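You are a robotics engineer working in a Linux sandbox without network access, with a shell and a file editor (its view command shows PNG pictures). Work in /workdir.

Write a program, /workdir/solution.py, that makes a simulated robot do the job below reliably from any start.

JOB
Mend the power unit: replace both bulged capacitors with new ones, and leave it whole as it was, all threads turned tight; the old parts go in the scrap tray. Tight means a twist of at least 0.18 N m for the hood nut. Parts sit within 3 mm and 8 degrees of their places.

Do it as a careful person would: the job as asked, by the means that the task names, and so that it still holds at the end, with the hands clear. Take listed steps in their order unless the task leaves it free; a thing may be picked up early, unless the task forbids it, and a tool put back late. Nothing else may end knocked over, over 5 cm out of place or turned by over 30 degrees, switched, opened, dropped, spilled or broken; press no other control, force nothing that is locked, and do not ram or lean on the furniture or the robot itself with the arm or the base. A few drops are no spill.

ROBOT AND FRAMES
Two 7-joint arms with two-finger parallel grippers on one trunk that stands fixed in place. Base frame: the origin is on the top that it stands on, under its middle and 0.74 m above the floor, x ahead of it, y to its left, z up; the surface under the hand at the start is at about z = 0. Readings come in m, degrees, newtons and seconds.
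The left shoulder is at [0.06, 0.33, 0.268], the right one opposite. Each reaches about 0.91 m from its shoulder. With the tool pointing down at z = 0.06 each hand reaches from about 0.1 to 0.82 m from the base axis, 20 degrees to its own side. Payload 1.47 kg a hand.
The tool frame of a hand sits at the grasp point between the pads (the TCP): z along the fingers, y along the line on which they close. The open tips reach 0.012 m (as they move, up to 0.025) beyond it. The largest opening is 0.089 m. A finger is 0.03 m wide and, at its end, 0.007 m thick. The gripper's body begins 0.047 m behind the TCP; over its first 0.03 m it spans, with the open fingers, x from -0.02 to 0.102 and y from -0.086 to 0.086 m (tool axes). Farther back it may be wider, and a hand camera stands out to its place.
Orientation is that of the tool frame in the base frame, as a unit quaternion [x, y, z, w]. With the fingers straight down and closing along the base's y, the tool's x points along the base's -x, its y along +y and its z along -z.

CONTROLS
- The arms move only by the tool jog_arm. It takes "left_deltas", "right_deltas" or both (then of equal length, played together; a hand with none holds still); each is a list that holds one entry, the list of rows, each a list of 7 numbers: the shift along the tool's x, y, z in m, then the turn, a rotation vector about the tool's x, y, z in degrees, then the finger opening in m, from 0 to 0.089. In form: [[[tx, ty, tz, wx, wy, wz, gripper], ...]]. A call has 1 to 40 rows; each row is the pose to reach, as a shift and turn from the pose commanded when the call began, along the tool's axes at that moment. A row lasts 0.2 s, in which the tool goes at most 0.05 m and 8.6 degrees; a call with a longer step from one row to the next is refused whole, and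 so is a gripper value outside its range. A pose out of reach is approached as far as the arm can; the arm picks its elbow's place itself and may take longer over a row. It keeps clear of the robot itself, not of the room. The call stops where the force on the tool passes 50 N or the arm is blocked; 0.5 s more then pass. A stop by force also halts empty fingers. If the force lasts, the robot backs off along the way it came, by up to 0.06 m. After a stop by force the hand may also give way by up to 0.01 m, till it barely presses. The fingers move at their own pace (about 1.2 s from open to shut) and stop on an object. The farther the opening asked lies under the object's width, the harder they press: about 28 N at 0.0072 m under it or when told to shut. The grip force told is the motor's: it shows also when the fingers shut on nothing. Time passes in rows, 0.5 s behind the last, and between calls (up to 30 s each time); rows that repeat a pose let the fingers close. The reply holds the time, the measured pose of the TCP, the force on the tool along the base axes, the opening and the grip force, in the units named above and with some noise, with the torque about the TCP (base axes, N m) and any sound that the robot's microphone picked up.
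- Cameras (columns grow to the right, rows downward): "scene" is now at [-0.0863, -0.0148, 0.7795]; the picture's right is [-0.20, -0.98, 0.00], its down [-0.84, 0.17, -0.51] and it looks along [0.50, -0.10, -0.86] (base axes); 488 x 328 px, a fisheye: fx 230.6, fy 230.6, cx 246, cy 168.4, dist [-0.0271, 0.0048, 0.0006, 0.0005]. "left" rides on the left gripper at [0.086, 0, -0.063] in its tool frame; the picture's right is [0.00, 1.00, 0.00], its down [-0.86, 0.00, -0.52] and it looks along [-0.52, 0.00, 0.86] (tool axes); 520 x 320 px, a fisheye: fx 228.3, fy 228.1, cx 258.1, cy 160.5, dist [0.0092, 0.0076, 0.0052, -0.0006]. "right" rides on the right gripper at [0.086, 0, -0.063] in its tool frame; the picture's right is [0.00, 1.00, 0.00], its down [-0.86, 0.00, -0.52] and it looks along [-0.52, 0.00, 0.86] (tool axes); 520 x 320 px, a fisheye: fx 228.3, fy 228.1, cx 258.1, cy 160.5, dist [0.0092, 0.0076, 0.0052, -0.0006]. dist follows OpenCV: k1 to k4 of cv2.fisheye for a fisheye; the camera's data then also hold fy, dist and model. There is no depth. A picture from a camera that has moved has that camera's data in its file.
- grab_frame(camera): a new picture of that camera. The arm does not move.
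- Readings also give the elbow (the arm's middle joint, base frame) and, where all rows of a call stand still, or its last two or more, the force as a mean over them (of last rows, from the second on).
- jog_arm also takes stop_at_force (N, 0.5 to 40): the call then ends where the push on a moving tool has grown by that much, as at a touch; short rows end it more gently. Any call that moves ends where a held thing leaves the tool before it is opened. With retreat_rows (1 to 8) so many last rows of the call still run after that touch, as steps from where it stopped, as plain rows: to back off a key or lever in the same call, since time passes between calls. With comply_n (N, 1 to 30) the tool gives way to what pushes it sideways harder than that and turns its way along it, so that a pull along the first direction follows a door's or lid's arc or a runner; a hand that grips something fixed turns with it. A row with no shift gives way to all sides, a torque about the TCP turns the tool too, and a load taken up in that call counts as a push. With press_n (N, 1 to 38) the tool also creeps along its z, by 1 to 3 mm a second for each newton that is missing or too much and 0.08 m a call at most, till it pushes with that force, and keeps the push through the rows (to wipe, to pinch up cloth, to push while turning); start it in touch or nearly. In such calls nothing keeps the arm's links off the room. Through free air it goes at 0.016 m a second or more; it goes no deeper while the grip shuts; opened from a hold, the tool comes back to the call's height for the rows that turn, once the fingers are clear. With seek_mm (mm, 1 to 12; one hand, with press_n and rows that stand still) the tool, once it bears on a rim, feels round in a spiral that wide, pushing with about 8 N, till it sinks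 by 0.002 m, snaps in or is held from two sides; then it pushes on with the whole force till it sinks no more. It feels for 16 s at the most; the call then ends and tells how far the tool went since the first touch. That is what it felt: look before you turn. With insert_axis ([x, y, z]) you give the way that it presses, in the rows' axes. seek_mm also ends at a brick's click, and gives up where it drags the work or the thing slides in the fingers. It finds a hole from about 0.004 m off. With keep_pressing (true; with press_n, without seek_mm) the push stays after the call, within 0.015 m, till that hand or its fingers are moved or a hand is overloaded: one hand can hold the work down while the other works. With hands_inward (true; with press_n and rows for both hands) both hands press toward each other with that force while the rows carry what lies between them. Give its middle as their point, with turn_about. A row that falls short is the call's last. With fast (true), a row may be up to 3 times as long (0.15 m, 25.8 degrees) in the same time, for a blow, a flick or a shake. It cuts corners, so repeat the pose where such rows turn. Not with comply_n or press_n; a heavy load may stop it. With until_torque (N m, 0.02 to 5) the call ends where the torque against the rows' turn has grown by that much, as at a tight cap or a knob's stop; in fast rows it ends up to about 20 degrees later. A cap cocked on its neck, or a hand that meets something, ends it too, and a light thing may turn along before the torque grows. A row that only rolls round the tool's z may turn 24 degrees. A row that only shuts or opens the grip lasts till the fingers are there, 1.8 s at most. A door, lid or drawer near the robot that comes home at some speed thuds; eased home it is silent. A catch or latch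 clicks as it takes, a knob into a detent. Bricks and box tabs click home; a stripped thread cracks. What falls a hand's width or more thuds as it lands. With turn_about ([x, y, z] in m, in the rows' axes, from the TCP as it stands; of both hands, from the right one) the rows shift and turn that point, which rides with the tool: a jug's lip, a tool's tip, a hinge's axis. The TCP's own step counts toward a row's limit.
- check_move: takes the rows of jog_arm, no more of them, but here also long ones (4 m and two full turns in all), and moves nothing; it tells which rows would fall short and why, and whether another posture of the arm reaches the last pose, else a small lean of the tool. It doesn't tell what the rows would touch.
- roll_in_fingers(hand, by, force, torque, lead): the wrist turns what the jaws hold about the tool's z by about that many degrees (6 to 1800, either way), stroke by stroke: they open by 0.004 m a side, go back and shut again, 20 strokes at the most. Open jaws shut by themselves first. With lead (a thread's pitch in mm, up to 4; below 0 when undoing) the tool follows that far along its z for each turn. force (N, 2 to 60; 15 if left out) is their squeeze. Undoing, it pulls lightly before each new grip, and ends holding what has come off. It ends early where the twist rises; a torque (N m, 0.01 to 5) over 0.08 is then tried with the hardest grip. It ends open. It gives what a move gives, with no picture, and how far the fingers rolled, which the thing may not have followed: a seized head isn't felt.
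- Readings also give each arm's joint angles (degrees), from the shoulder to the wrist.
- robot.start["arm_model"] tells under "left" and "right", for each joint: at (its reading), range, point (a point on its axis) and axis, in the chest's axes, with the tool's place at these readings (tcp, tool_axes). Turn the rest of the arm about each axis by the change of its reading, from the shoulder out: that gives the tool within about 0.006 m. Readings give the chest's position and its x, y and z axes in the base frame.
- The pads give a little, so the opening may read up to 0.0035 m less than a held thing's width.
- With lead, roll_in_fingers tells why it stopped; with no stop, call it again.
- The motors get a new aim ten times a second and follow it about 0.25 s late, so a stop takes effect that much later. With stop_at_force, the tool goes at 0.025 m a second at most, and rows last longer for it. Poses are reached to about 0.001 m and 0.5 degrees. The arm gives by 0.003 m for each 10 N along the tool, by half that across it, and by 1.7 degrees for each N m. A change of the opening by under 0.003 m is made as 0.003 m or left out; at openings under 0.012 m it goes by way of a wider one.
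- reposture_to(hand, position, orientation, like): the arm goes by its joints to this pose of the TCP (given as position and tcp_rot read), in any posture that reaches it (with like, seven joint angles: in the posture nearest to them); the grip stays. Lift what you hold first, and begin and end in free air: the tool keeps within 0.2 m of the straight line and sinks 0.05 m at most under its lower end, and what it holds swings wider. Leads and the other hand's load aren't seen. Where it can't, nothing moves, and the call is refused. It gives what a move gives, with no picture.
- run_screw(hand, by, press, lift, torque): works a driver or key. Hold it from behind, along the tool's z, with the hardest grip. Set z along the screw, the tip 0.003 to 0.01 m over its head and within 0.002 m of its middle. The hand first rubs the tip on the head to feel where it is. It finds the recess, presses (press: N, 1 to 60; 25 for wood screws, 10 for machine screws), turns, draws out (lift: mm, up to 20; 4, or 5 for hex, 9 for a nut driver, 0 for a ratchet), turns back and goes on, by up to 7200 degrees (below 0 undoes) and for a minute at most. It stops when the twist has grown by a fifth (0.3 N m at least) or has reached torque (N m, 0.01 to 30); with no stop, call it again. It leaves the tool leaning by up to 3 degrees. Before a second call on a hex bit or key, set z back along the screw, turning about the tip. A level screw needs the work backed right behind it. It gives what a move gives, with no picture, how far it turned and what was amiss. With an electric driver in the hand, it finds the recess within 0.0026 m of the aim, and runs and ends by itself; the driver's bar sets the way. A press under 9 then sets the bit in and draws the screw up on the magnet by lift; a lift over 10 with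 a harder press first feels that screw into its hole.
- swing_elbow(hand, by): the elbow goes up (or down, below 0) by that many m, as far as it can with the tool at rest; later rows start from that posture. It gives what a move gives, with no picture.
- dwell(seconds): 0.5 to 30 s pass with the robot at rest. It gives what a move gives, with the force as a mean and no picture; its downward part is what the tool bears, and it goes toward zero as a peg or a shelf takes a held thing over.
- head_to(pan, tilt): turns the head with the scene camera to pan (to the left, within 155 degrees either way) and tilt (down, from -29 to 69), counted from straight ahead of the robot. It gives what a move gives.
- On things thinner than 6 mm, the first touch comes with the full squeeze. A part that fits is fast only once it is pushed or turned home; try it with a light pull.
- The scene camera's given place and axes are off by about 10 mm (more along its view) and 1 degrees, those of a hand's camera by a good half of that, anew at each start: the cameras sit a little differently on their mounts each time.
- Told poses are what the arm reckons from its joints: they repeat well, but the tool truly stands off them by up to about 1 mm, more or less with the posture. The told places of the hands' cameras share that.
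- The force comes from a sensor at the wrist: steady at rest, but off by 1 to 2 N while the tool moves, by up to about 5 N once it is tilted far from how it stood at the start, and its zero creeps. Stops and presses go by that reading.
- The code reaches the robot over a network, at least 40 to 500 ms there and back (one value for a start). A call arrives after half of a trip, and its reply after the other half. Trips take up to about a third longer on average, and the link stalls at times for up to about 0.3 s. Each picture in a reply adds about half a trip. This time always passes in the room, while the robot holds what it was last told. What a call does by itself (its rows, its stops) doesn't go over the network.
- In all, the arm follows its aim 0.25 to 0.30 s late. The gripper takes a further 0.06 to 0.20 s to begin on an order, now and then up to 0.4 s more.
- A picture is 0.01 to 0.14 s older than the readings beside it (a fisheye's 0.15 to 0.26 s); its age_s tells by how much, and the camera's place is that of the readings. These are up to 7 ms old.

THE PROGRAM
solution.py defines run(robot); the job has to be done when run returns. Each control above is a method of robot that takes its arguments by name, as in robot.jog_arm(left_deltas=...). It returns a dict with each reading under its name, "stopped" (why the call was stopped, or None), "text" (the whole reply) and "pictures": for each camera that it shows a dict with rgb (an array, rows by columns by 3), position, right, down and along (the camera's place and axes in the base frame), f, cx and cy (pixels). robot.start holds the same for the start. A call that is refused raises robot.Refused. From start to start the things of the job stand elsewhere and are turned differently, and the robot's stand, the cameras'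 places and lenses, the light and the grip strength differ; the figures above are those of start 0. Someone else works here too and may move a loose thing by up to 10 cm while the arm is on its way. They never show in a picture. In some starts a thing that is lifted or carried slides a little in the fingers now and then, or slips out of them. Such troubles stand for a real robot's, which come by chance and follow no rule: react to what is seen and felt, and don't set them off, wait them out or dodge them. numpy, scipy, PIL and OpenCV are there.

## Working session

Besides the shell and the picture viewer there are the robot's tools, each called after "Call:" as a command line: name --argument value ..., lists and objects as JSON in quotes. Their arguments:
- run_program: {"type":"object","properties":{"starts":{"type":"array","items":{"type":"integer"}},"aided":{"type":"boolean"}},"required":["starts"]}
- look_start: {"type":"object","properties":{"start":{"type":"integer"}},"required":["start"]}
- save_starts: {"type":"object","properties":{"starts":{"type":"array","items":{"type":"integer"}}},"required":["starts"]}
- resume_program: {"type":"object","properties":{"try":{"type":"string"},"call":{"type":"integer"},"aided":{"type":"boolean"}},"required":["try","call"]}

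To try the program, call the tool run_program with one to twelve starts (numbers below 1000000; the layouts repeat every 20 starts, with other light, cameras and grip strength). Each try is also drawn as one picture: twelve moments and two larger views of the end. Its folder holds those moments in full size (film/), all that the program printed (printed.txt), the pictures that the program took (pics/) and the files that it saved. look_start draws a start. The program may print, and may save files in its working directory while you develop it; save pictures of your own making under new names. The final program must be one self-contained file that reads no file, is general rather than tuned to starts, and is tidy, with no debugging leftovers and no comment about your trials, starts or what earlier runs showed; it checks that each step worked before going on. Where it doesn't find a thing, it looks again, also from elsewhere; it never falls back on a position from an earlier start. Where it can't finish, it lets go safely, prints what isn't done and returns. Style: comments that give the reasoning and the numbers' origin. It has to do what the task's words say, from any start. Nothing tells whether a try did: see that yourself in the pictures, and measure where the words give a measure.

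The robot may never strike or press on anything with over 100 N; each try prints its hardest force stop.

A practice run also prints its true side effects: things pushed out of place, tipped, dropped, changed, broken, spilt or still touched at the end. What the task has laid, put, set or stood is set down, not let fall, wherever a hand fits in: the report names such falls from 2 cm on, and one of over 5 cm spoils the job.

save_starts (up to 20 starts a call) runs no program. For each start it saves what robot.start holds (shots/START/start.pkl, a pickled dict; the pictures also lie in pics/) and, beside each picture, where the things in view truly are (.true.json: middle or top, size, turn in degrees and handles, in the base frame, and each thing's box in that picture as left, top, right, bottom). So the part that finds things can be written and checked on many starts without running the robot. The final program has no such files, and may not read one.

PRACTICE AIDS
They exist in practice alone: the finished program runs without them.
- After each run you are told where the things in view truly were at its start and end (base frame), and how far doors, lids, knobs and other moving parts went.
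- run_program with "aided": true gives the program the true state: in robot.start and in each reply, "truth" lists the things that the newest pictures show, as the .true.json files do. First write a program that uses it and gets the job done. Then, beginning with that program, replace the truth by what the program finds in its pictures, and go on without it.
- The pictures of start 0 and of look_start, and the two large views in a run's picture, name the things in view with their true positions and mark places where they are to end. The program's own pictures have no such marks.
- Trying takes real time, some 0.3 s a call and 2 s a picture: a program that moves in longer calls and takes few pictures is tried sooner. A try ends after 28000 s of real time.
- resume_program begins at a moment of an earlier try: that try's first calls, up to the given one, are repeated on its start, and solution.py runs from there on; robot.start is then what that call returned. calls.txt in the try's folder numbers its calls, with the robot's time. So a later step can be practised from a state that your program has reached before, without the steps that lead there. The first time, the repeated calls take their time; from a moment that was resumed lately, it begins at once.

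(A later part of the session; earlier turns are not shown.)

```bash
cd /workdir; sed -n 255,500p src/s5_job.py
```

```text
        One view hardly tells a level shift from a slide down the fingers.  The grip is sure to
        about a millimetre, so more than that is taken for a slide."""
        was = view.tool @ self.held
        shifted = fit([view], shape, was)
        slid = best_of(fit([view], shape, Pose(was.p - [0, 0, by], was.R), shift=0.0001, rise=0.003, tilt=3)
                       for by in np.arange(-0.002, 0.009, 0.002))
        match = preferring(shifted, slid) if apart(shifted.pose.p, was.p) < 0.0015 else preferring(slid, shifted)
        now, free = (view.tool.inverse() @ m.pose for m in (shifted, slid))
        self.note('held', shifted.quality, now.p * 1000, yaw_in_hand(now), 'was', self.held.p * 1000, yaw_in_hand(self.held),
                  'free', slid.quality, free.p * 1000, free.R[:2, 2] * 57.3, 'SLID' * (match is slid))
        if match.quality < (0.55 if shape is HOOD else 0.4):            # vents one step out still half match
            raise Trouble(f'the {self.load} does not sit in the fingers as it should')
        self.held = view.tool.inverse() @ match.pose

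    def grip_yaw(self, part, pose):
        """Across a long part; round a flat nut, wherever the fingers have room."""
        arm = self.arm
        if part.shape is not NUT:
            return arm.easy_yaw(pose.p, pose.yaw + 90, 180)
        if not stands(pose):                                            # so that a lean will bring its top up
            yaw = heading(pose.R[:, 2]) + 180
            return arm.easy_yaw(pose.p, yaw, 360 if abs(wrap(yaw - arm.middle_yaw(pose.p))) < WRIST_RANGE else 180)
        yaws = [arm.easy_yaw(pose.p, self.side_yaw(pose.p) + more) for more in (0, 90, -90, 180, 45, -45)]
        return roomiest([(Stance(pose.p + [0, 0, part.above], yaw), part.opening) for yaw in yaws], self.blocks())[1].yaw

    def pick(self, part, pose, view):
        """Takes hold of a located part from above."""
        def grasp(pose, yaw):
            return Stance(pose.p + turn('z', yaw) @ [-part.aside, 0, part.above], yaw)

        yaw = self.grip_yaw(part, pose)
        self.travel(raised(grasp(pose, yaw), 0.04), part.opening)
        close = self.look()
        match = preferring(fit([view, close], part.shape, pose), triangulate([view, close], part.shape, pose))
        self.note('pick', part.name, match.quality, match.pose.p * 1000, match.pose.yaw, match.pose.R[:, 2])
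        # Someone may have moved it since the last picture.
        if fit([close], part.shape, match.pose).quality < 0.4 or match.quality < 0.5:
            raise Trouble(f'the {part.name} is no longer where it was seen')
        stance = grasp(match.pose, yaw if part.shape is NUT else yaw + wrap(match.pose.yaw - pose.yaw))
        self.arm.go(raised(stance, 0.025), exact=True)
        self.grip(part.name, match.pose, stance, part.width)
        self.note('gripped', self.held.p * 1000)

    def lower(self, stance, depth=0.004):
        """Lowers the load till it rests, at most depth under the stance; returns how much too high."""
        self.arm.feel(raised(stance, -depth), 3.5, stride=0.002)
        return self.arm.pose.p[2] - stance.p[2]

    def release(self, opening, rise=0.05):
        """Opens the fingers and lifts them clear; returns where the load was left."""
        pose = self.arm.pose @ self.held
        self.load = None
        self.arm.fingers(opening)
        self.arm.go(raised(self.arm.aim, rise))
        return pose

    def lean_down(self, stances, blocks, opening):
        """Sets the load down at the first of the stances that the hand has room and reach for."""
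        arm = self.arm
        for stance in stances:
            route = [Stance(at_height(stance.p, TRAVEL_Z), stance.yaw), raised(stance, 0.07)]
            if clearance(tool_pose(stance)(gripper_points(opening)), blocks) > 0.001 and arm.reaches(*route, stance):
                self.travel(route[0])
                arm.go(route[1])
                arm.descend(raised(stance, 0.012), exact=True)
                self.note('stood', stance.yaw, self.lower(stance), arm.force)
                pose = self.release(opening, 0.07)
                arm.go(route[0])
                return pose
        raise Trouble(f'there is no room to set the {self.load} down')

    def let_go(self):
        """After trouble: sets the load down, where it came from if it can, and lifts the hand clear."""
        arm = self.arm

        def carry_back():
            if arm.holding and self.haven and not arm.lift(max(arm.aim.p[2] + 0.005, 0.185)):
                self.travel(raised(stance_for(self.held, *self.haven), 0.014), over=0.185)

        def set_down():
            if arm.holding:
                arm.feel(arm.aim._replace(p=at_height(arm.aim.p, 0.02)), 4, stride=0.003)

        def open_and_rise():
            if self.load:
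                self.loose[self.load], self.load = arm.pose @ self.held, None
            if arm.opening == 0:
                arm.fingers(min(arm.width + 0.010, 0.089))
            if arm.aim.p[2] < TRAVEL_Z:
                arm.go(arm.aim._replace(p=at_height(arm.aim.p, TRAVEL_Z)))
            if arm.aim.lean:
                arm.go(arm.aim._replace(lean=0.0))

        for stage in (carry_back, set_down, open_and_rise):
            try:
                stage()
            except (Trouble, self.robot.Refused) as trouble:
                print(f'letting go: {trouble}')

    def free_spot(self, wish, half_x, half_y):
        """The bare place nearest to wish (a level pose on the mat) with room for a rectangle."""
        steps = sorted(((x, y) for x in np.arange(-0.09, 0.061, 0.015) for y in np.arange(-0.09, 0.091, 0.015)),
                       key=lambda step: np.hypot(*step))
        for yaw in (90, 180):
            view = self.look_at(wish.p, self.site.yaw + yaw, 0.22)
            for x, y in steps:
                spot = Pose(wish.p + self.site.R @ [x, y, 0], wish.R)
                if apart(self.within_reach(spot.p), spot.p) < 0.001 and plain(view, spot, half_x, half_y) \
                        and clearance(spot(rectangle(half_x, half_y, 0)), self.blocks()) > 0:
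                    return spot
        raise Trouble('there is no room to lay a part down')

    # ------------------------------------------------------------------------ nuts, hood and bar

    def seated(self, part, pose):
        """A nut counts as soon as it is on its stud."""
        offset = self.unit.local(pose.p) - part.seat.p
        if part.shape is NUT:
            return np.hypot(*offset[:2]) < 0.005
        return np.linalg.norm(offset) < 0.003 and abs(wrap(pose.yaw - self.unit.yaw, 180)) < 2

    def take_off(self, part):
        """Moves a part from the unit to a bare place on the mat, turned across the unit's row."""
        arm = self.arm
        rest = self.site @ level(part.rest, MAT_Z, 90)
        if part.name in self.loose:
            # It fell.  It may stay if it lies flat beside the unit; a nut, out of the hood's way.
            pose = self.loose[part.name] = self.locate(part, self.loose[part.name])[0]
            if not self.over_unit(pose.p) and pose.p[2] < MAT_Z + part.height + 0.004 \
                    and (part.shape is not NUT or apart(pose.p, rest.p) < 0.03):
                return
        spot = self.free_spot(rest, *part.room)
        pose = self.known_pose(part)
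        if part.shape is NUT and self.seated(part, pose):
            self.unscrew(part)
        else:
            self.pick(part, *self.locate(part, pose))
        clear = STUD_Z + 0.004 + part.height + part.above
        if arm.lift(max(clear, arm.aim.p[2] + 0.005)):
            raise Trouble(f'the {part.name} does not come off')
        if part.shape is NUT:                                           # whichever way up it is
            stance = Stance(spot.p + [0, 0, part.height + part.above], self.side_yaw(spot.p), arm.aim.lean)
        else:
            stance = stance_for(self.held, spot.p + [0, 0, part.height], arm.easy_yaw(spot.p, spot.yaw - yaw_in_hand(self.held)))
        self.travel(raised(stance, 0.014), over=max(TRAVEL_Z, clear + 0.01))
        self.note('laid', part.name, self.lower(stance, MAT_Z + 0.004))
        self.loose[part.name] = self.release(part.opening)

    def seat_stance(self, shape, seat):
        """Where the hand is when its load sits on the seat, which is given in the unit's frame."""
        goal = self.unit @ seat
        yaw = self.side_yaw(goal.p) if shape is NUT else self.arm.easy_yaw(goal.p, goal.yaw - yaw_in_hand(self.held))
        return stance_for(self.held, goal.p, yaw)

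    def mate(self, shape, seat, entry, force):
        """Brings the load down on pins or studs, aiming by a new picture at each try.

        entry: how far above its seat it first meets them; force: what may be used on it."""
        arm = self.arm
        for _ in range(4):
            arm.go(raised(self.seat_stance(shape, seat), entry + 0.006))
            view = self.look()
            self.recheck(shape, view)
            if shape is not HOOD:                                       # the hood hides the unit
                self.check_unit(view)
            stance = self.seat_stance(shape, seat)
            arm.go(raised(stance, entry + 0.003), exact=True)
            if self.push_home(stance, entry, force):
                return
            if arm.lift(stance.p[2] + entry + 0.006):
                break
        raise Trouble(f'the {self.load} does not go in')

    def push_home(self, stance, entry, force):
        """Down till the load is stopped; then a yielding push lets chamfers guide it.

        If it does not sink even so, it bears on a rim, and feels round for the hole."""
        arm = self.arm
        touch = self.lower(stance)
        self.note('touch', (arm.pose.p - stance.p) * 1000, arm.force)
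        home = SEATED + max(touch - entry, 0)                           # an early touch: it hangs lower than was thought
        for first in (True, False):
            left = arm.pose.p[2] - stance.p[2]
            if left > home and (first or left < touch - 0.005):
                arm.press(force, 2.0, comply_n=1)
                self.note('pushed', (arm.pose.p - stance.p) * 1000, arm.force)
            elif left > home:
                arm.press(force, 0.4, seek_mm=3)
                self.note('sought', (arm.pose.p - stance.p) * 1000, arm.force)
        return arm.pose.p[2] - stance.p[2] < home

    def upside_down(self):
        """Whether the flat nut in the fingers has its collar up."""
        view = self.look()
        collar = collar_shows(view, fit([view], NUT, view.tool @ self.held).pose)
        self.note('collar', collar)
        return collar > 1.3                                             # 0.4 to 0.8 without, 2.5 with

    def tip_over(self, nut):
        """Turns the held nut by nearly a quarter, from its face to its rim or from there upright.

        At a lean of 72 degrees and 22 mm up, the fingertips and the motor just clear the mat."""
        arm = self.arm
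        if stands(arm.pose @ self.held):                                # 72 degrees would not do: start from -10
            pose = self.loose[nut.name] = self.release(nut.opening, 0.025)
            stance = Stance(pose.p + turn('z', arm.aim.yaw) @ [-0.005, 0, 0.0185], arm.aim.yaw, -10.0)
            arm.go(raised(stance, 0.025), exact=True)
            self.grip(nut.name, pose @ Pose([0, 0, -DISC_H], turn('x', 180)), stance, nut.width)
        arm.go(arm.aim._replace(p=at_height(arm.aim.p, TRAVEL_Z)))
        spot = self.free_spot(self.site @ level([-0.14, -0.1], MAT_Z, 0), 0.04, 0.04)
        stances = [stance_for(self.held, spot.p, arm.easy_yaw(spot.p, yaw), 72.0) for yaw in LEANING_YAWS]
        stances = [stance._replace(p=at_height(stance.p, MAT_Z + 0.022)) for stance in stances]
        self.loose[nut.name] = self.lean_down(stances, self.blocks(), 0.036)

    def take_upright(self, part):
        """Picks a loose part up, the right way up; returns False if it is on its seat already."""
        for _ in range(7):
            pose, view = self.locate(part, self.loose[part.name])
            self.loose[part.name] = pose
            if self.seated(part, pose):
                return False
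            self.pick(part, pose, view)
            if part.shape is not NUT or stands(pose) and not self.upside_down():
                self.haven = pose.p, self.arm.aim.yaw
                return True
            self.tip_over(part)
        raise Trouble(f'the {part.name} cannot be turned upright')

    def put_back(self, part):
        """Sets a part on the studs again, the same way round as it was."""
        if part.shape is not NUT and self.over_unit(self.loose[part.name].p):
            if self.is_back(part):
                return
            self.take_off(part)
        self.sight_unit()
        if self.take_upright(part):
            # A loose nut comes to rest on the start of the thread.
            seat = part.seat @ Pose([0, 0, THREAD * (part.shape is NUT)])
            entry = STUD_Z + part.height - seat.p[2]
            above = raised(self.seat_stance(part.shape, seat), entry + 0.014)
            self.travel(above, over=max(above.p[2], TRAVEL_Z + 0.005))
            self.mate(part.shape, seat, entry, 6)
            self.loose[part.name] = self.release(part.opening, 0.04)
        if not self.is_back(part):
            raise Trouble(f'the {part.name} is not in its place')
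```

```bash
cd /workdir; sed -n 500,735p src/s5_job.py
```

```text
            raise Trouble(f'the {part.name} is not in its place')

    def is_back(self, part):
        """Looks where the part is; if on its seat, it no longer counts as loose."""
        pose, _ = self.locate(part, self.loose[part.name])
        self.note('back', part.name, (self.unit.local(pose.p) - part.seat.p) * 1000, wrap(pose.yaw - self.unit.yaw, 180))
        self.loose[part.name] = pose
        if not self.seated(part, pose):
            return False
        del self.loose[part.name]
        if part is HOOD_PART:
            self.hood_seat = self.unit.inverse() @ level(pose.p, HOOD_Z, self.unit.yaw + wrap(pose.yaw - self.unit.yaw, 180))
        return True

    def straddle(self, nut):
        """Brings the open fingers down round the nut on its stud; returns the grasp point."""
        arm = self.arm
        above = self.unit(nut.seat.p) + [0, 0, 0.045]
        self.travel(Stance(above, self.side_yaw(above)), nut.opening)
        self.check_unit(self.look())
        stance = Stance(self.unit(nut.seat.p) + [0, 0, nut.above], arm.aim.yaw)
        arm.go(raised(stance, 0.024), exact=True)
        if arm.feel(stance, 7):
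            raise Trouble('the fingers met something on the way down')
        return stance.p

    def wind_up(self, point, way):
        """Rows that open, roll back and shut on the nut, and the stance where the stroke ends.

        way is 1 to undo and -1 to do up; the stroke follows the thread's lead."""
        arm = self.arm
        start = Stance(point, arm.middle_yaw(point) - way * STROKE / 2)
        end = Stance(point + [0, 0, way * STROKE / 360 * PITCH], start.yaw + way * STROKE)
        arm.holding = None
        return [(arm.aim, 0.034)] + arm.line(arm.aim, start, 0.034) + [(start, 0)], end

    def unscrew(self, nut):
        """Turns the nut off stroke by stroke, till a light pull finds it free; ends holding it."""
        arm = self.arm
        point = self.straddle(nut)
        for stroke in range(14):
            risen = stroke * STROKE / 360 * PITCH
            rows, end = self.wind_up(point + [0, 0, min(risen, THREAD - 0.0005)], 1)
            if arm.play(rows + arm.line(rows[-1][0], end, 0)) or abs(arm.width - nut.width) > 0.004:
                raise Trouble('the nut is not in the fingers')
            if risen > THREAD - PITCH:
                arm.holding, self.load, self.haven = nut.width, nut.name, None
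                self.held = Pose([0, 0, nut.above], np.diag([-1.0, 1.0, -1.0]))
                if not arm.feel(raised(end, 0.006), 5, stride=0.0015):
                    return
        raise Trouble('the nut does not come free')

    def run_down(self, nut):
        """Turns the nut on stroke by stroke; returns whether it came tight."""
        arm = self.arm
        point = self.straddle(nut) + [0, 0, 0.001]
        zero = arm.torque[2]
        for stroke in range(14):
            rows, end = self.wind_up(point, -1)
            if arm.play(rows) or abs(arm.width - nut.width) > 0.004:
                raise Trouble('the nut is not in the fingers')
            stopped = arm.play(arm.line(arm.aim, end, 0), until_torque=0.1)
            self.note('stroke', stroke, arm.aim.yaw - end.yaw, arm.force, arm.torque)
            if stopped and arm.aim.yaw - end.yaw > 45 and self.twist_home(zero) > TIGHT:
                return True
        return False

    def twist_home(self, zero):
        """Turns a seated nut on; returns the twist that three readings have reached.

        A stop lets the wrist spring back, so it goes in small steps without one.  The reading
        jitters, and swells and fades as the pads ride over the knurl; they slip at about
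        0.4 N m, which spares the thread."""
        arm, twists = self.arm, [0, 0, 0]
        for _ in range(20):
            arm.play([(arm.aim._replace(yaw=arm.aim.yaw - 3), 0)] * 3)
            twists.append(arm.torque[2] - zero)
            if sorted(twists)[-3] > TIGHT + 0.04:
                break
        self.note('twists', zero, twists[3:])
        return sorted(twists)[-3]

    def tighten(self, nut):
        """A crossed thread is tight too, so the fingertips then feel whether the nut is down."""
        arm = self.arm
        if nut.name in self.loose:
            self.put_back(nut)
        tight = self.run_down(nut)
        down = arm.aim._replace(p=at_height(arm.aim.p, HOOD_Z + NUT_H + REACH_OF_TIPS))
        arm.fingers(nut.opening)
        arm.go(raised(down, 0.010))
        arm.fingers(0.014)
        proud = self.lower(down)
        self.note('proud', proud * 1000)
        arm.go(raised(down, 0.025))
        if not tight or proud > THREAD / 2:
            self.take_off(nut)
            raise Trouble(f'the {nut.name} did not run true on its thread')

    # ------------------------------------------------------------------------ loose capacitors

    def cap_in(self, views, point, reach):
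        """The capacitor that best explains the views near the point, with its top the right way."""
        floors = [floor for floor in self.floors(point, 0.02) if floor <= MAT_Z]
        states = [(floor + CAP_R, LYING_TURNS) for floor in floors if floor] + [(HOLDER_Z + CAP_H / 2, STANDING_TURNS)]
        match = best_of(fit(views, CAP, search(view, CAP, at_height(point, z), reach, turns)[0].pose, rise=0.006, tilt=8)
                        for z, turns in states for view in views)
        cap = match.pose
        if stands(cap):
            return match
        # One end may lie up on something.
        across = np.cross(cap.R[:, 2], [0, 0, 1])
        tipped = [Rotation.from_rotvec(across * angle, degrees=True).as_matrix() @ cap.R for angle in (-14, 14)]
        match = best_of([match] + [fit(views, CAP, search(view, CAP, at_height(cap.p, MAT_Z + CAP_R + 0.005), 0.008, [R])[0].pose,
                                       rise=0.006, tilt=8) for R in tipped for view in views])
        cap = match.pose
        self.note('free', match.quality, cap.p * 1000, cap.R[:, 2])
        if abs(cap.R[2, 2]) < np.sin(np.radians(10)):
            # A smaller slope cannot be told from above, and nothing here is thin enough to cause it.
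            floor = min(floors + [HOLDER_Z], key=lambda floor: abs(floor + CAP_R - cap.p[2]))
            cap = fit(views, CAP, Pose(at_height(cap.p, floor + CAP_R), lying(heading(cap.R[:, 2]), -heading(cap.R[2])))).pose
        ends = [pins_show(views, cap, end) for end in (-1, 1)]
        self.note('pins', ends)
        if ends[1] > ends[0]:
            cap = fit(views, CAP, cap @ Pose(R=turn('x', 180))).pose
        return match._replace(pose=cap)

    def cap_guesses(self, view, place):
        """What might be loose capacitors in a view, the likeliest first."""
        rough = [lying(towards, roll) for towards in range(0, 180, 15) for roll in (0, 60, -60, 180)]
        states = [(MAT_Z + CAP_R, rough), (HOLDER_Z + CAP_H / 2, STANDING_TURNS[::3])]
        guesses = [fit([view], CAP, match.pose, rise=0.003, tilt=5) for z, turns in states
                   for match in [match for match in scan(view, CAP, at_height(place, z), 0.15, turns)
                                 if self.could_be_loose(view, match.pose)][:6]]
        found = []
        for match in sorted(guesses, key=lambda match: -match.evidence):
            if match.quality > 0.45 and all(apart(match.pose.p, other.pose.p) > 0.022 for other in found):
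                found.append(match)
        return found

    def could_be_loose(self, view, cap):
        """Leaves out the unit, the tray's contents, the leaflet and the dark fingers."""
        sight = view.tool.local(cap.p) - self.mount.p
        in_tray = np.all(np.abs(self.tray.local(cap.p)[:2]) < [0.046, 0.063])
        return not self.over_unit(cap.p) and not in_tray and -sight[0] < 0.72 * sight[2] and self.site.local(cap.p)[0] < 0.13

    def is_bulged(self, cap):
        """Looks at the top of a loose capacitor, from beyond that end."""
        point = at_height(cap.p + 0.045 * cap.R[:, 2], TRAVEL_Z)
        self.travel(Stance(self.within_reach(point), self.arm.easy_yaw(point, heading(cap.R[:, 2]) + 180)))
        return stained([self.look()], cap) > 0.2

    def loose_caps(self, bulged):
        """Looks further and further round; yields each find with a close view of it."""
        self.locate_tray()
        view, tried = self.locate_holder(), []
        near = at_height(self.loose.get('capacitor', self.holder).p, HOLDER_Z)
        for count, place in enumerate(self.places_round(near)):
            if count or apart(place, self.holder.p) > 0.02:
                view = self.look_at(place, z=0.16)
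            guesses = self.cap_guesses(view, place)
            self.note('guesses', [(round(g.quality, 2), round(g.evidence), np.round(g.pose.p * 1000)) for g in guesses])
            # An old one is likely near where it fell; of the new ones, one that stands ready goes first.
            guesses.sort(key=lambda guess: apart(guess.pose.p, near) if bulged else not self.in_holder(guess.pose, 0.008))
            for guess in guesses[:3]:
                if all(apart(point, guess.pose.p) > 0.01 for point in tried):
                    tried.append(guess.pose.p)
                    # Two close views at right angles give the whole pose, but one may be against the light.
                    views = [self.look_at(guess.pose.p, self.side_yaw(guess.pose.p) + more, 0.125) for more in (90, 0)]
                    match = self.cap_in(views, guess.pose.p, 0.02)
                    self.note('cap', match.quality, match.pose.p * 1000, match.pose.R[:, 2], match.pose.yaw)
                    # A shadow along a wall looks like one too, but would lie partly in the wall.
                    if match.quality > 0.44 and self.could_be_loose(views[1], match.pose) \
                            and clearance(match.pose(CAP_BODY), self.blocks()) > -0.005:
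                        yield match._replace(quality=max(match.quality, (match.quality + guess.quality) / 2)), views[1]

    def find_loose(self, bulged):
        """A loose capacitor, old or new, and the blocks round it.

        Shadows match by up to 0.55, and so may a capacitor in shade: such a find is the last resort."""
        finds = []
        for match, view in self.loose_caps(bulged):
            if match.quality > 0.5 and (not bulged or self.is_bulged(match.pose)):
                finds.append((match, view))
                if match.quality > 0.6:
                    break
        if not finds:
            raise Trouble('no such capacitor is to be found')
        (cap, _, _), view = max(finds, key=lambda find: find[0].quality)
        if stands(cap):                                                 # its stripe does not show from above
            cap = turned_to(cap, self.side_yaw(cap.p) + 180)
        self.loose['capacitor'] = cap
        others = [other.pose for other in self.cap_guesses(view, cap.p) if apart(other.pose.p, cap.p) > 0.02 and other.quality > 0.7]
        return cap, self.blocks() + [cap_block(other) for other in others]

    def in_holder(self, cap, within=0.004):
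        return stands(cap) and any(apart(cap.p, self.holder([0, y, 0])) < within for y in HOLES)

    def take_standing(self, cap):
        """Grips a standing capacitor from above, with the camera on its stripe if the wrist can."""
        arm, views = self.arm, []
        for _ in range(4):
            self.travel(Stance(cap.p + [0, 0, CAP_ABOVE + 0.04], arm.easy_yaw(cap.p, cap.yaw + 180)), 0.037)
            views.append(self.look())
            guess = search(views[-1], CAP, cap.p, 0.005, [cap.R @ R for R in STANDING_TURNS])[0].pose
            guess = turned_to(guess, stripe_heading(views, guess))
            if self.in_holder(guess, 0.006):                            # then it rests on its flat underside
                match = fit(views, CAP, level(guess.p, self.holder.p[2] + CAP_H / 2, guess.yaw))
            else:
                match = fit(views, CAP, guess, rise=0.003, tilt=4)
            self.note('standing', match.quality, match.pose.p * 1000, match.pose.yaw, guess.yaw)
            if fit(views[-1:], CAP, match.pose).quality < 0.4:
                raise Trouble('the capacitor is no longer where it was seen')
            turned, cap = wrap(match.pose.yaw - cap.yaw), match.pose
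            if abs(turned) < 15:
                break
        stance = Stance(cap([0, 0, CAP_ABOVE]), arm.easy_yaw(cap.p, cap.yaw + 180))
        arm.go(raised(stance, 0.03), exact=True)
        self.grip('capacitor', cap, stance, 2 * CAP_R)
        return cap

    def take_lying(self, cap, blocks, leaning):
        """Grips a lying capacitor across its body if the fingers have room; returns whether they had.

        leaning: the hand leans 20 degrees towards its top, so that at 70 it would stand upright."""
        arm = self.arm
        towards, pitch = heading(cap.R[:, 2]), np.degrees(np.arcsin(cap.R[2, 2]))
        yaw = arm.easy_yaw(cap.p, towards + 180, 360 if leaning else 180)
        grasps = side_grasps(cap, yaw, pitch - 20, (0.006, 0.011, 0.003)) if leaning else side_grasps(cap, yaw, 0.0, (0, 0.008, -0.008))
        room, stance, opening = roomiest(grasps, blocks)
        self.note('room', leaning, room, wrap(yaw - towards, 180), opening)
        above = Stance(at_height(cap.p, TRAVEL_Z), yaw)
        if abs(wrap(yaw - towards, 180)) > 1 or room < 0.002 or not arm.reaches(above, raised(stance, 0.05), stance):
            return False
        self.travel(above, opening)
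        arm.go(raised(stance, 0.05))
```

```bash
cd /workdir; cat src/s4_hand.py; cat src/hooks.py
```

```text
# ---------------------------------------------------------------------------- room for the hand

# Something in the way, as an upright block: its level pose (with the height of its top) and its
# half size, to which a radius may be added all round.
Block = namedtuple('Block', 'top half_x half_y radius', defaults=(0.0,))

# What stands on the circuit board: x, y and height of the top, then the size of its block.
FIXTURES = [(0.0455, -0.045, 0.051, 0.0075, 0.035),                     # heat sink
            (0.043, 0.055, 0.051, 0.008, 0.020), (0.042, 0.054, 0.044, 0.012, 0.014),       # transformer
            (-0.046, 0.010, 0.038, 0, 0, 0.004), (-0.046, -0.080, 0.038, 0, 0, 0.004),      # small parts
            (-0.046, -0.022, 0.030, 0.004, 0.010), *[(0, y, STUD_Z, 0, 0, 0.005) for y in STUDS]]
CAP_BODY = np.vstack([circle(CAP_R, z, count=16) for z in (-CAP_H / 2, 0, CAP_H / 2)])
CAP_HULL = np.vstack([CAP_BODY, circle(0.005, -CAP_H / 2 - PIN_H, count=6)])


@lru_cache(maxsize=None)
def gripper_points(opening):
    """Points on the fingers, their links and the gripper's body, in the tool frame."""
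    points = []
    for up in (0, 0.005, 0.010, 0.015, 0.025, 0.035, 0.045, 0.06):     # above the fingertips
        points += [[x, side * (opening / 2 + y), REACH_OF_TIPS - up] for side in (-1, 1)
                   for x in np.linspace(-0.015, 0.015, 7) for y in np.linspace(0, finger_thickness(up), 4)]
    wide = 0.0415 + opening / 2                                         # 0.086 when fully open
    points += [[x, y, -0.047] for x in np.linspace(-0.02, 0.102, 14) for y in np.linspace(-wide, wide, 14)]
    # Further back: the camera on one side, the motor's round housing on the other.
    points += [[x, y, z] for x in (0.11, -0.04) for y in np.linspace(-0.04, 0.04, 9) for z in (-0.077, -0.11, -0.15)]
    return np.array(points)


def clearance(points, blocks):
    """The least distance of the points from the blocks; below zero if one is inside."""
    least = np.inf
    for block in blocks:
        local = block.top.local(points)
        out = np.abs(local[:, :2]) - [block.half_x, block.half_y]
        beside = np.hypot(*np.maximum(out, 0).T) + np.minimum(out.max(1), 0) - block.radius
        least = min(least, np.maximum(beside, local[:, 2]).min())
    return least


def cap_block(cap):
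    """A capacitor with its pins, standing or lying."""
    flat = np.hypot(*cap.R[:2, 2])
    middle = cap([0, 0, -PIN_H / 2])
    top = cap.p[2] + abs(cap.R[2, 2]) * CAP_H / 2 + flat * CAP_R
    return Block(level(middle, top, heading(cap.R[:, 2])), max(CAP_R, flat * (CAP_H + PIN_H) / 2), CAP_R)


def tray_blocks(tray):
    return [Block(tray @ Pose([side * 0.046, 0, 0]), 0.002, 0.065) for side in (-1, 1)] + \
           [Block(tray @ Pose([0, side * 0.063, 0]), 0.048, 0.002) for side in (-1, 1)]


def unit_blocks(unit, sockets):
    """The open unit: its base first, then what stands on it, with capacitors in those sockets."""
    sizes = [(0, 0, BOARD_Z - 0.002, 0.069, 0.122), *FIXTURES, *[(0, y, BOARD_Z + CAP_H, 0, 0, CAP_R) for y in sockets]]
    return [Block(unit @ Pose(size[:3]), *size[3:]) for size in sizes]


def hood_blocks(hood):
    return [Block(hood, 0.063, 0.114), Block(hood @ Pose([0, 0, 0.020]), 0.008, 0.035)]


def stance_for(held, point, yaw, lean=None):
    """The stance at that yaw which has a held part's origin at point; without a lean, upright."""
    if lean is None:
        lean = np.degrees(np.arctan2(held.R[0, 2], -held.R[2, 2]))
        lean = lean if abs(lean) > 0.7 else 0.0
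    return Stance(point - tool_pose(Stance(np.zeros(3), yaw, lean))(held.p), yaw, lean)


def yaw_in_hand(held):
    """By how much the upright part's yaw exceeds the tool's."""
    return (tool_pose(stance_for(held, np.zeros(3), 0.0)) @ held).yaw


def resting_height(cap):
    """Of a capacitor's middle over its lowest point."""
    return -(CAP_HULL @ cap.R[2]).min()


# Openings for a capacitor's 25 mm, with the hand's offset to one side: the more play the better.
CAP_OPENINGS = ((0.037, 0), (0.034, 0.0025), (0.034, -0.0025), (0.029, 0))


def side_grasps(cap, yaw, lean, shifts):
    """(stance, opening) pairs that take a lying capacitor across its body, the roomiest first.

    The lowest corner of the fingertips stays 1.5 mm above what the capacitor lies on."""
    tool = tool_pose(Stance(np.zeros(3), yaw, lean)).R
    floor = cap.p[2] - CAP_R * np.hypot(*cap.R[:2, 2]) - abs(cap.R[2, 2]) * CAP_H / 2
    lowest = floor + 0.0015 - REACH_OF_TIPS * tool[2, 2] + 0.015 * abs(tool[2, 0])
    for opening, aside in CAP_OPENINGS:
        for shift in shifts:
            middle = cap([0, 0, shift]) + aside * tool[:, 1]
            depth = max((middle[2] - lowest) / tool[2, 2], 0.013)
            yield Stance(middle - depth * tool[:, 2], yaw, lean), opening


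def any_grasps(cap, square):
    """The like for a capacitor in any pose, even by one end or somewhat off the square yaw.

    The pads must cover 12 mm of its length; the more they do and the squarer, the better."""
    rings = cap(np.array([circle(CAP_R, z, count=16) for z in np.linspace(-CAP_H / 2, CAP_H / 2, 21)]))
    holds = []
    for yaw in square + np.array([0, 8, -8, 16, -16, 30, -30, 45, -45, 65, -65, 90]):
        for along in np.linspace(-0.024, 0.024, 9):
            for tips in np.linspace(-0.010, 0.010, 5):                  # over its middle
                tool = tool_pose(Stance(cap.p + turn('z', yaw) @ [along, 0, tips + REACH_OF_TIPS], yaw))
                x, y, z = tool.local(rings).T
                pinched = np.count_nonzero((np.abs(x.mean(0)) < 0.015) & (z.mean(0) < REACH_OF_TIPS - 0.003))
                if pinched >= 6:
                    across = y[(np.abs(x) < 0.017) & (z < REACH_OF_TIPS)]
                    width, middle = np.ptp(across), tool([0, (across.max() + across.min()) / 2, 0])
                    holds.append((2000 * width + 100 * abs(along) - pinched, width, Stance(middle, yaw), tool.R[:, 1]))
    holds.sort(key=lambda hold: hold[0])
    return [(stance._replace(p=stance.p + aside * side), opening) for opening, aside in CAP_OPENINGS
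            for _, width, stance, side in holds if width < min(opening - 2 * abs(aside) - 0.002, 2 * CAP_R + 0.006)]


def roomiest(grasps, blocks):
    """The first grasp with 3 mm of room, else the one with the most: (room, stance, opening)."""
    best = -np.inf, None, None
    for stance, opening in grasps:
        room = min(clearance(tool_pose(stance)(gripper_points(opening)), blocks), 0.003)
        if room > best[0]:
            best = room, stance, opening
        if room == 0.003:
            break
    return best


class BoardMap:
    """What one view shows of the circuit board, by square millimetres.

    strange is 1 where something grey hides it, and 0 where a known part or a finger does.  Where
    it is orange it is only slightly below 0, since a leak's stain has the same colour."""

    def __init__(self, view, unit, parts):
        self.unit, self.eye = unit, unit.local(view.eye.p)
        x, y = np.meshgrid(np.arange(-56, 57) / 1000, np.arange(-106, 107) / 1000)
        board = unit(np.dstack([x, y, 0 * x + BOARD_Z]))
        bare = view.shows(board).astype(np.float32)
        for part in parts:
            top = part.top(np.vstack([circle(part.radius + 0.001, 0, count=12) + corner
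                                      for corner in rectangle(part.half_x, part.half_y, 0)]))
            bare *= 1 - self.hidden_by(np.vstack([top, top * [1, 1, 0] + [0, 0, BOARD_Z]]))
        red, _, blue = cv2.split(cv2.GaussianBlur(view.colours(board), (0, 0), 0.7))
        warmth = (red - blue) / (red + blue + 10)
        grey = np.clip(4 - 6 * warmth / np.percentile(warmth, 70), 0, 1).astype(np.float32)
        grey = cv2.morphologyEx(grey * bare, cv2.MORPH_OPEN, np.ones((2, 2)))
        self.strange = 1.2 * grey - 0.2 * bare

    def cells(self, points):
        """Where on the board the points appear."""
        rays = self.unit.local(points) - self.eye
        return np.float32((self.eye + rays * (BOARD_Z - self.eye[2]) / rays[..., 2:])[..., :2] * 1000 + [56, 106])

    def hidden_by(self, points):
        mask = np.zeros((213, 113), np.uint8)
        cv2.fillConvexPoly(mask, np.rint(cv2.convexHull(self.cells(points)) * 16).astype(np.int32), 255, cv2.LINE_AA, 4)
        return mask / np.float32(255)


def stray_cap(views, unit, blocks):
    """The pose, clear of the unit's blocks, in which a capacitor hides most of what is strange.

    Also returns how much that is, in square millimetres a view."""
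    maps = [BoardMap(view, unit, blocks[1:]) for view in views]
    spots = unit(np.concatenate([lattice(0.064, 0.114) + [0, 0, BOARD_Z + z] for z in (0.0125, 0.02, 0.028, 0.038)]))
    votes = sum(cv2.remap(cv2.GaussianBlur(m.strange, (0, 0), 8), m.cells(spots), None, cv2.INTER_LINEAR) for m in maps)
    middle = spots.reshape(-1, 3)[votes.argmax()]

    def pose(x):
        return Pose(middle + x[:3] / 1000, turn('z', 3 * x[3]) @ turn('y', 3 * x[4]))

    def cost(x):
        hull = pose(x)(CAP_HULL)
        return 5e4 * max(-clearance(hull, blocks), 0) - np.mean([(m.hidden_by(hull) * m.strange).sum() for m in maps])

    def descend(x):
        simplex = x + np.vstack([np.zeros(5), 4 * np.eye(5)])
        return minimize(cost, x, method='Nelder-Mead', options={'initial_simplex': simplex, 'xatol': 0.3, 'fatol': 2})

    starts = [np.array([0, 0, 0, yaw / 3, tilt / 3]) for yaw in range(0, 360, 30) for tilt in (20, 45, 70, 90, 135)]
    best = descend(min(map(descend, sorted(starts, key=cost)[:8]), key=lambda result: result.fun).x)
    return pose(best.x), -best.fun


# ---------------------------------------------------------------------------- DEV HOOKS
import sys, pickle, base64, zlib, traceback, time
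np.set_printoptions(suppress=True, linewidth=250, precision=2)
def _f(x):
    if isinstance(x, (float, np.floating)): return f'{x:.4g}' if abs(x) < 0.1 else f'{x:.2f}'
    if isinstance(x, dict): return '{' + ', '.join(f'{k}: {_f(v)}' for k, v in x.items()) + '}'
    if isinstance(x, (list, tuple)): return '(' + ', '.join(_f(v) for v in x) + ')'
    return str(x)
class Spy:
    def __init__(s, robot, n0=0):
        s._r, s.start, s.Refused, s.n, s.t, s.truth, s.seen = robot, robot.start, robot.Refused, n0, 0, None, {}
    def __getattr__(s, name):
        def call(**kw):
            r = getattr(s._r, name)(**kw); s.n += 1
            s.t = r.get('time_s', s.t)
            assert s.t < CAP_T, 'time cap'
            if r.get('truth'): s.truth = r['truth']
            side = 'right' if 'right_deltas' in kw else 'left'
            opt = {k: v for k, v in kw.items() if not k.endswith('deltas')}
            extra = [l for l in r['text'].split('\n') if not l.startswith(('left_', 'right_', 'time_s', 'chest', 'head pan', 'stopped', 'taken', 'truth'))]
            if name == 'check_move': print(f'  [{s.n}] check', r['text'][:150].replace('\n', ' '))
            elif name == 'grab_frame': print(f'  [{s.n}] t={s.t} pic')
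            else:
                R = Rotation.from_quat(r[side + '_tcp_rot']).as_matrix()
                rows = len(kw[side + '_deltas'][0]) if side + '_deltas' in kw else ''
                print(f"  [{s.n}] t={s.t} {side[0]}{rows} {opt or ''} p={np.round(np.array(r[side+'_position'])*1000,1)} yaw={heading(R[:,1])-90:.1f} lean={np.degrees(np.arctan2(R[2,0],-R[2,2])):.1f} F={r[side+'_contact_force']} Tz={r[side+'_wrist_torque'][2]} w={r[side+'_gripper_width']} q={np.round(r[side+'_joint angles']).astype(int)} {'STOP ' + str(r['stopped'])[:90] if r['stopped'] else ''}", *[e[:160] for e in extra])
            sys.stdout.flush()
            return r
        return call
Job.note = lambda self, *w: print('*', *[_f(x) for x in w])
_look, _views = Job.look, []
def _spied_look(self):
    v = _look(self)
    _views.append(dict(n=self.robot.n, tool=(v.tool.p, v.tool.R), mount=(self.mount.p, self.mount.R), truth=self.robot.truth,
                       unit=self.unit and (self.unit.p, self.unit.R), w=self.arm.width))
    pickle.dump(_views, open('views.pkl', 'wb'))
    return v
Job.look = _spied_look
def _pack(x):
    if isinstance(x, Pose): return ('@P', x.p.tolist(), x.R.tolist())
    if isinstance(x, Stance): return ('@S', x.p.tolist(), float(x.yaw), float(x.lean))
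    if isinstance(x, np.ndarray): return ('@A', x.tolist())
    if isinstance(x, np.generic): return x.item()
    if isinstance(x, dict): return {k: _pack(v) for k, v in x.items()}
    if isinstance(x, list): return [_pack(v) for v in x]
    return x
def _unpack(x):
    if isinstance(x, tuple) and x and x[0] == '@P': return Pose(x[1], np.array(x[2]))
    if isinstance(x, tuple) and x and x[0] == '@S': return Stance(np.array(x[1]), x[2], x[3])
    if isinstance(x, tuple) and x and x[0] == '@A': return np.array(x[1])
    if isinstance(x, dict): return {k: _unpack(v) for k, v in x.items()}
    if isinstance(x, list): return [_unpack(v) for v in x]
    return x
def checkpoint(job, k):
    st = dict(step=k, n=job.robot.n, job=_pack({a: b for a, b in job.__dict__.items() if a not in ('robot', 'arm')}),
              arm=_pack({a: getattr(job.arm, a) for a in ('aim', 'opening', 'holding')}))
    open('states.txt', 'a').write(repr(st) + '\n')
def restore(robot, st):
    job = Job.__new__(Job); job.robot = robot; job.arm = Arm(robot, 'left')
    job.__dict__.update(_unpack(st['job'])); job.arm.__dict__.update(_unpack(st['arm']))
    return job
STATE, TRIES, CAP_T = None, 3, 1400
def dev_run(robot, body):
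    out = sys.stdout; sys.stdout = open('log.txt', 'w'); msg = 'END ok'
    print('*', __import__('os').getcwd())
    spy = Spy(robot, STATE['n'] if STATE else 0)
    try:
        body(restore(spy, STATE) if STATE else Job(spy))
    except Exception as e:
        traceback.print_exc(file=sys.stdout); msg = f'END {type(e).__name__} {e}'[:200]
    print(msg, spy.t); sys.stdout.close(); sys.stdout = out
    print(msg, spy.t, [l.strip()[:70] for l in open('log.txt') if l[0] not in ' *=ETD<\n'][:6])
START = int(__import__('os').getcwd().split('start')[-1]) if 'start' in __import__('os').getcwd() else -1
def do_steps(job, which=range(99)):
    for k, (name, step, *args) in enumerate(job.steps()):
        if k not in which or STATE and k < STATE['step']: continue
        print('==', k, name, job.robot.t); checkpoint(job, k)
        job.attempt(step, *args, tries=TRIES)
    checkpoint(job, 99)
```

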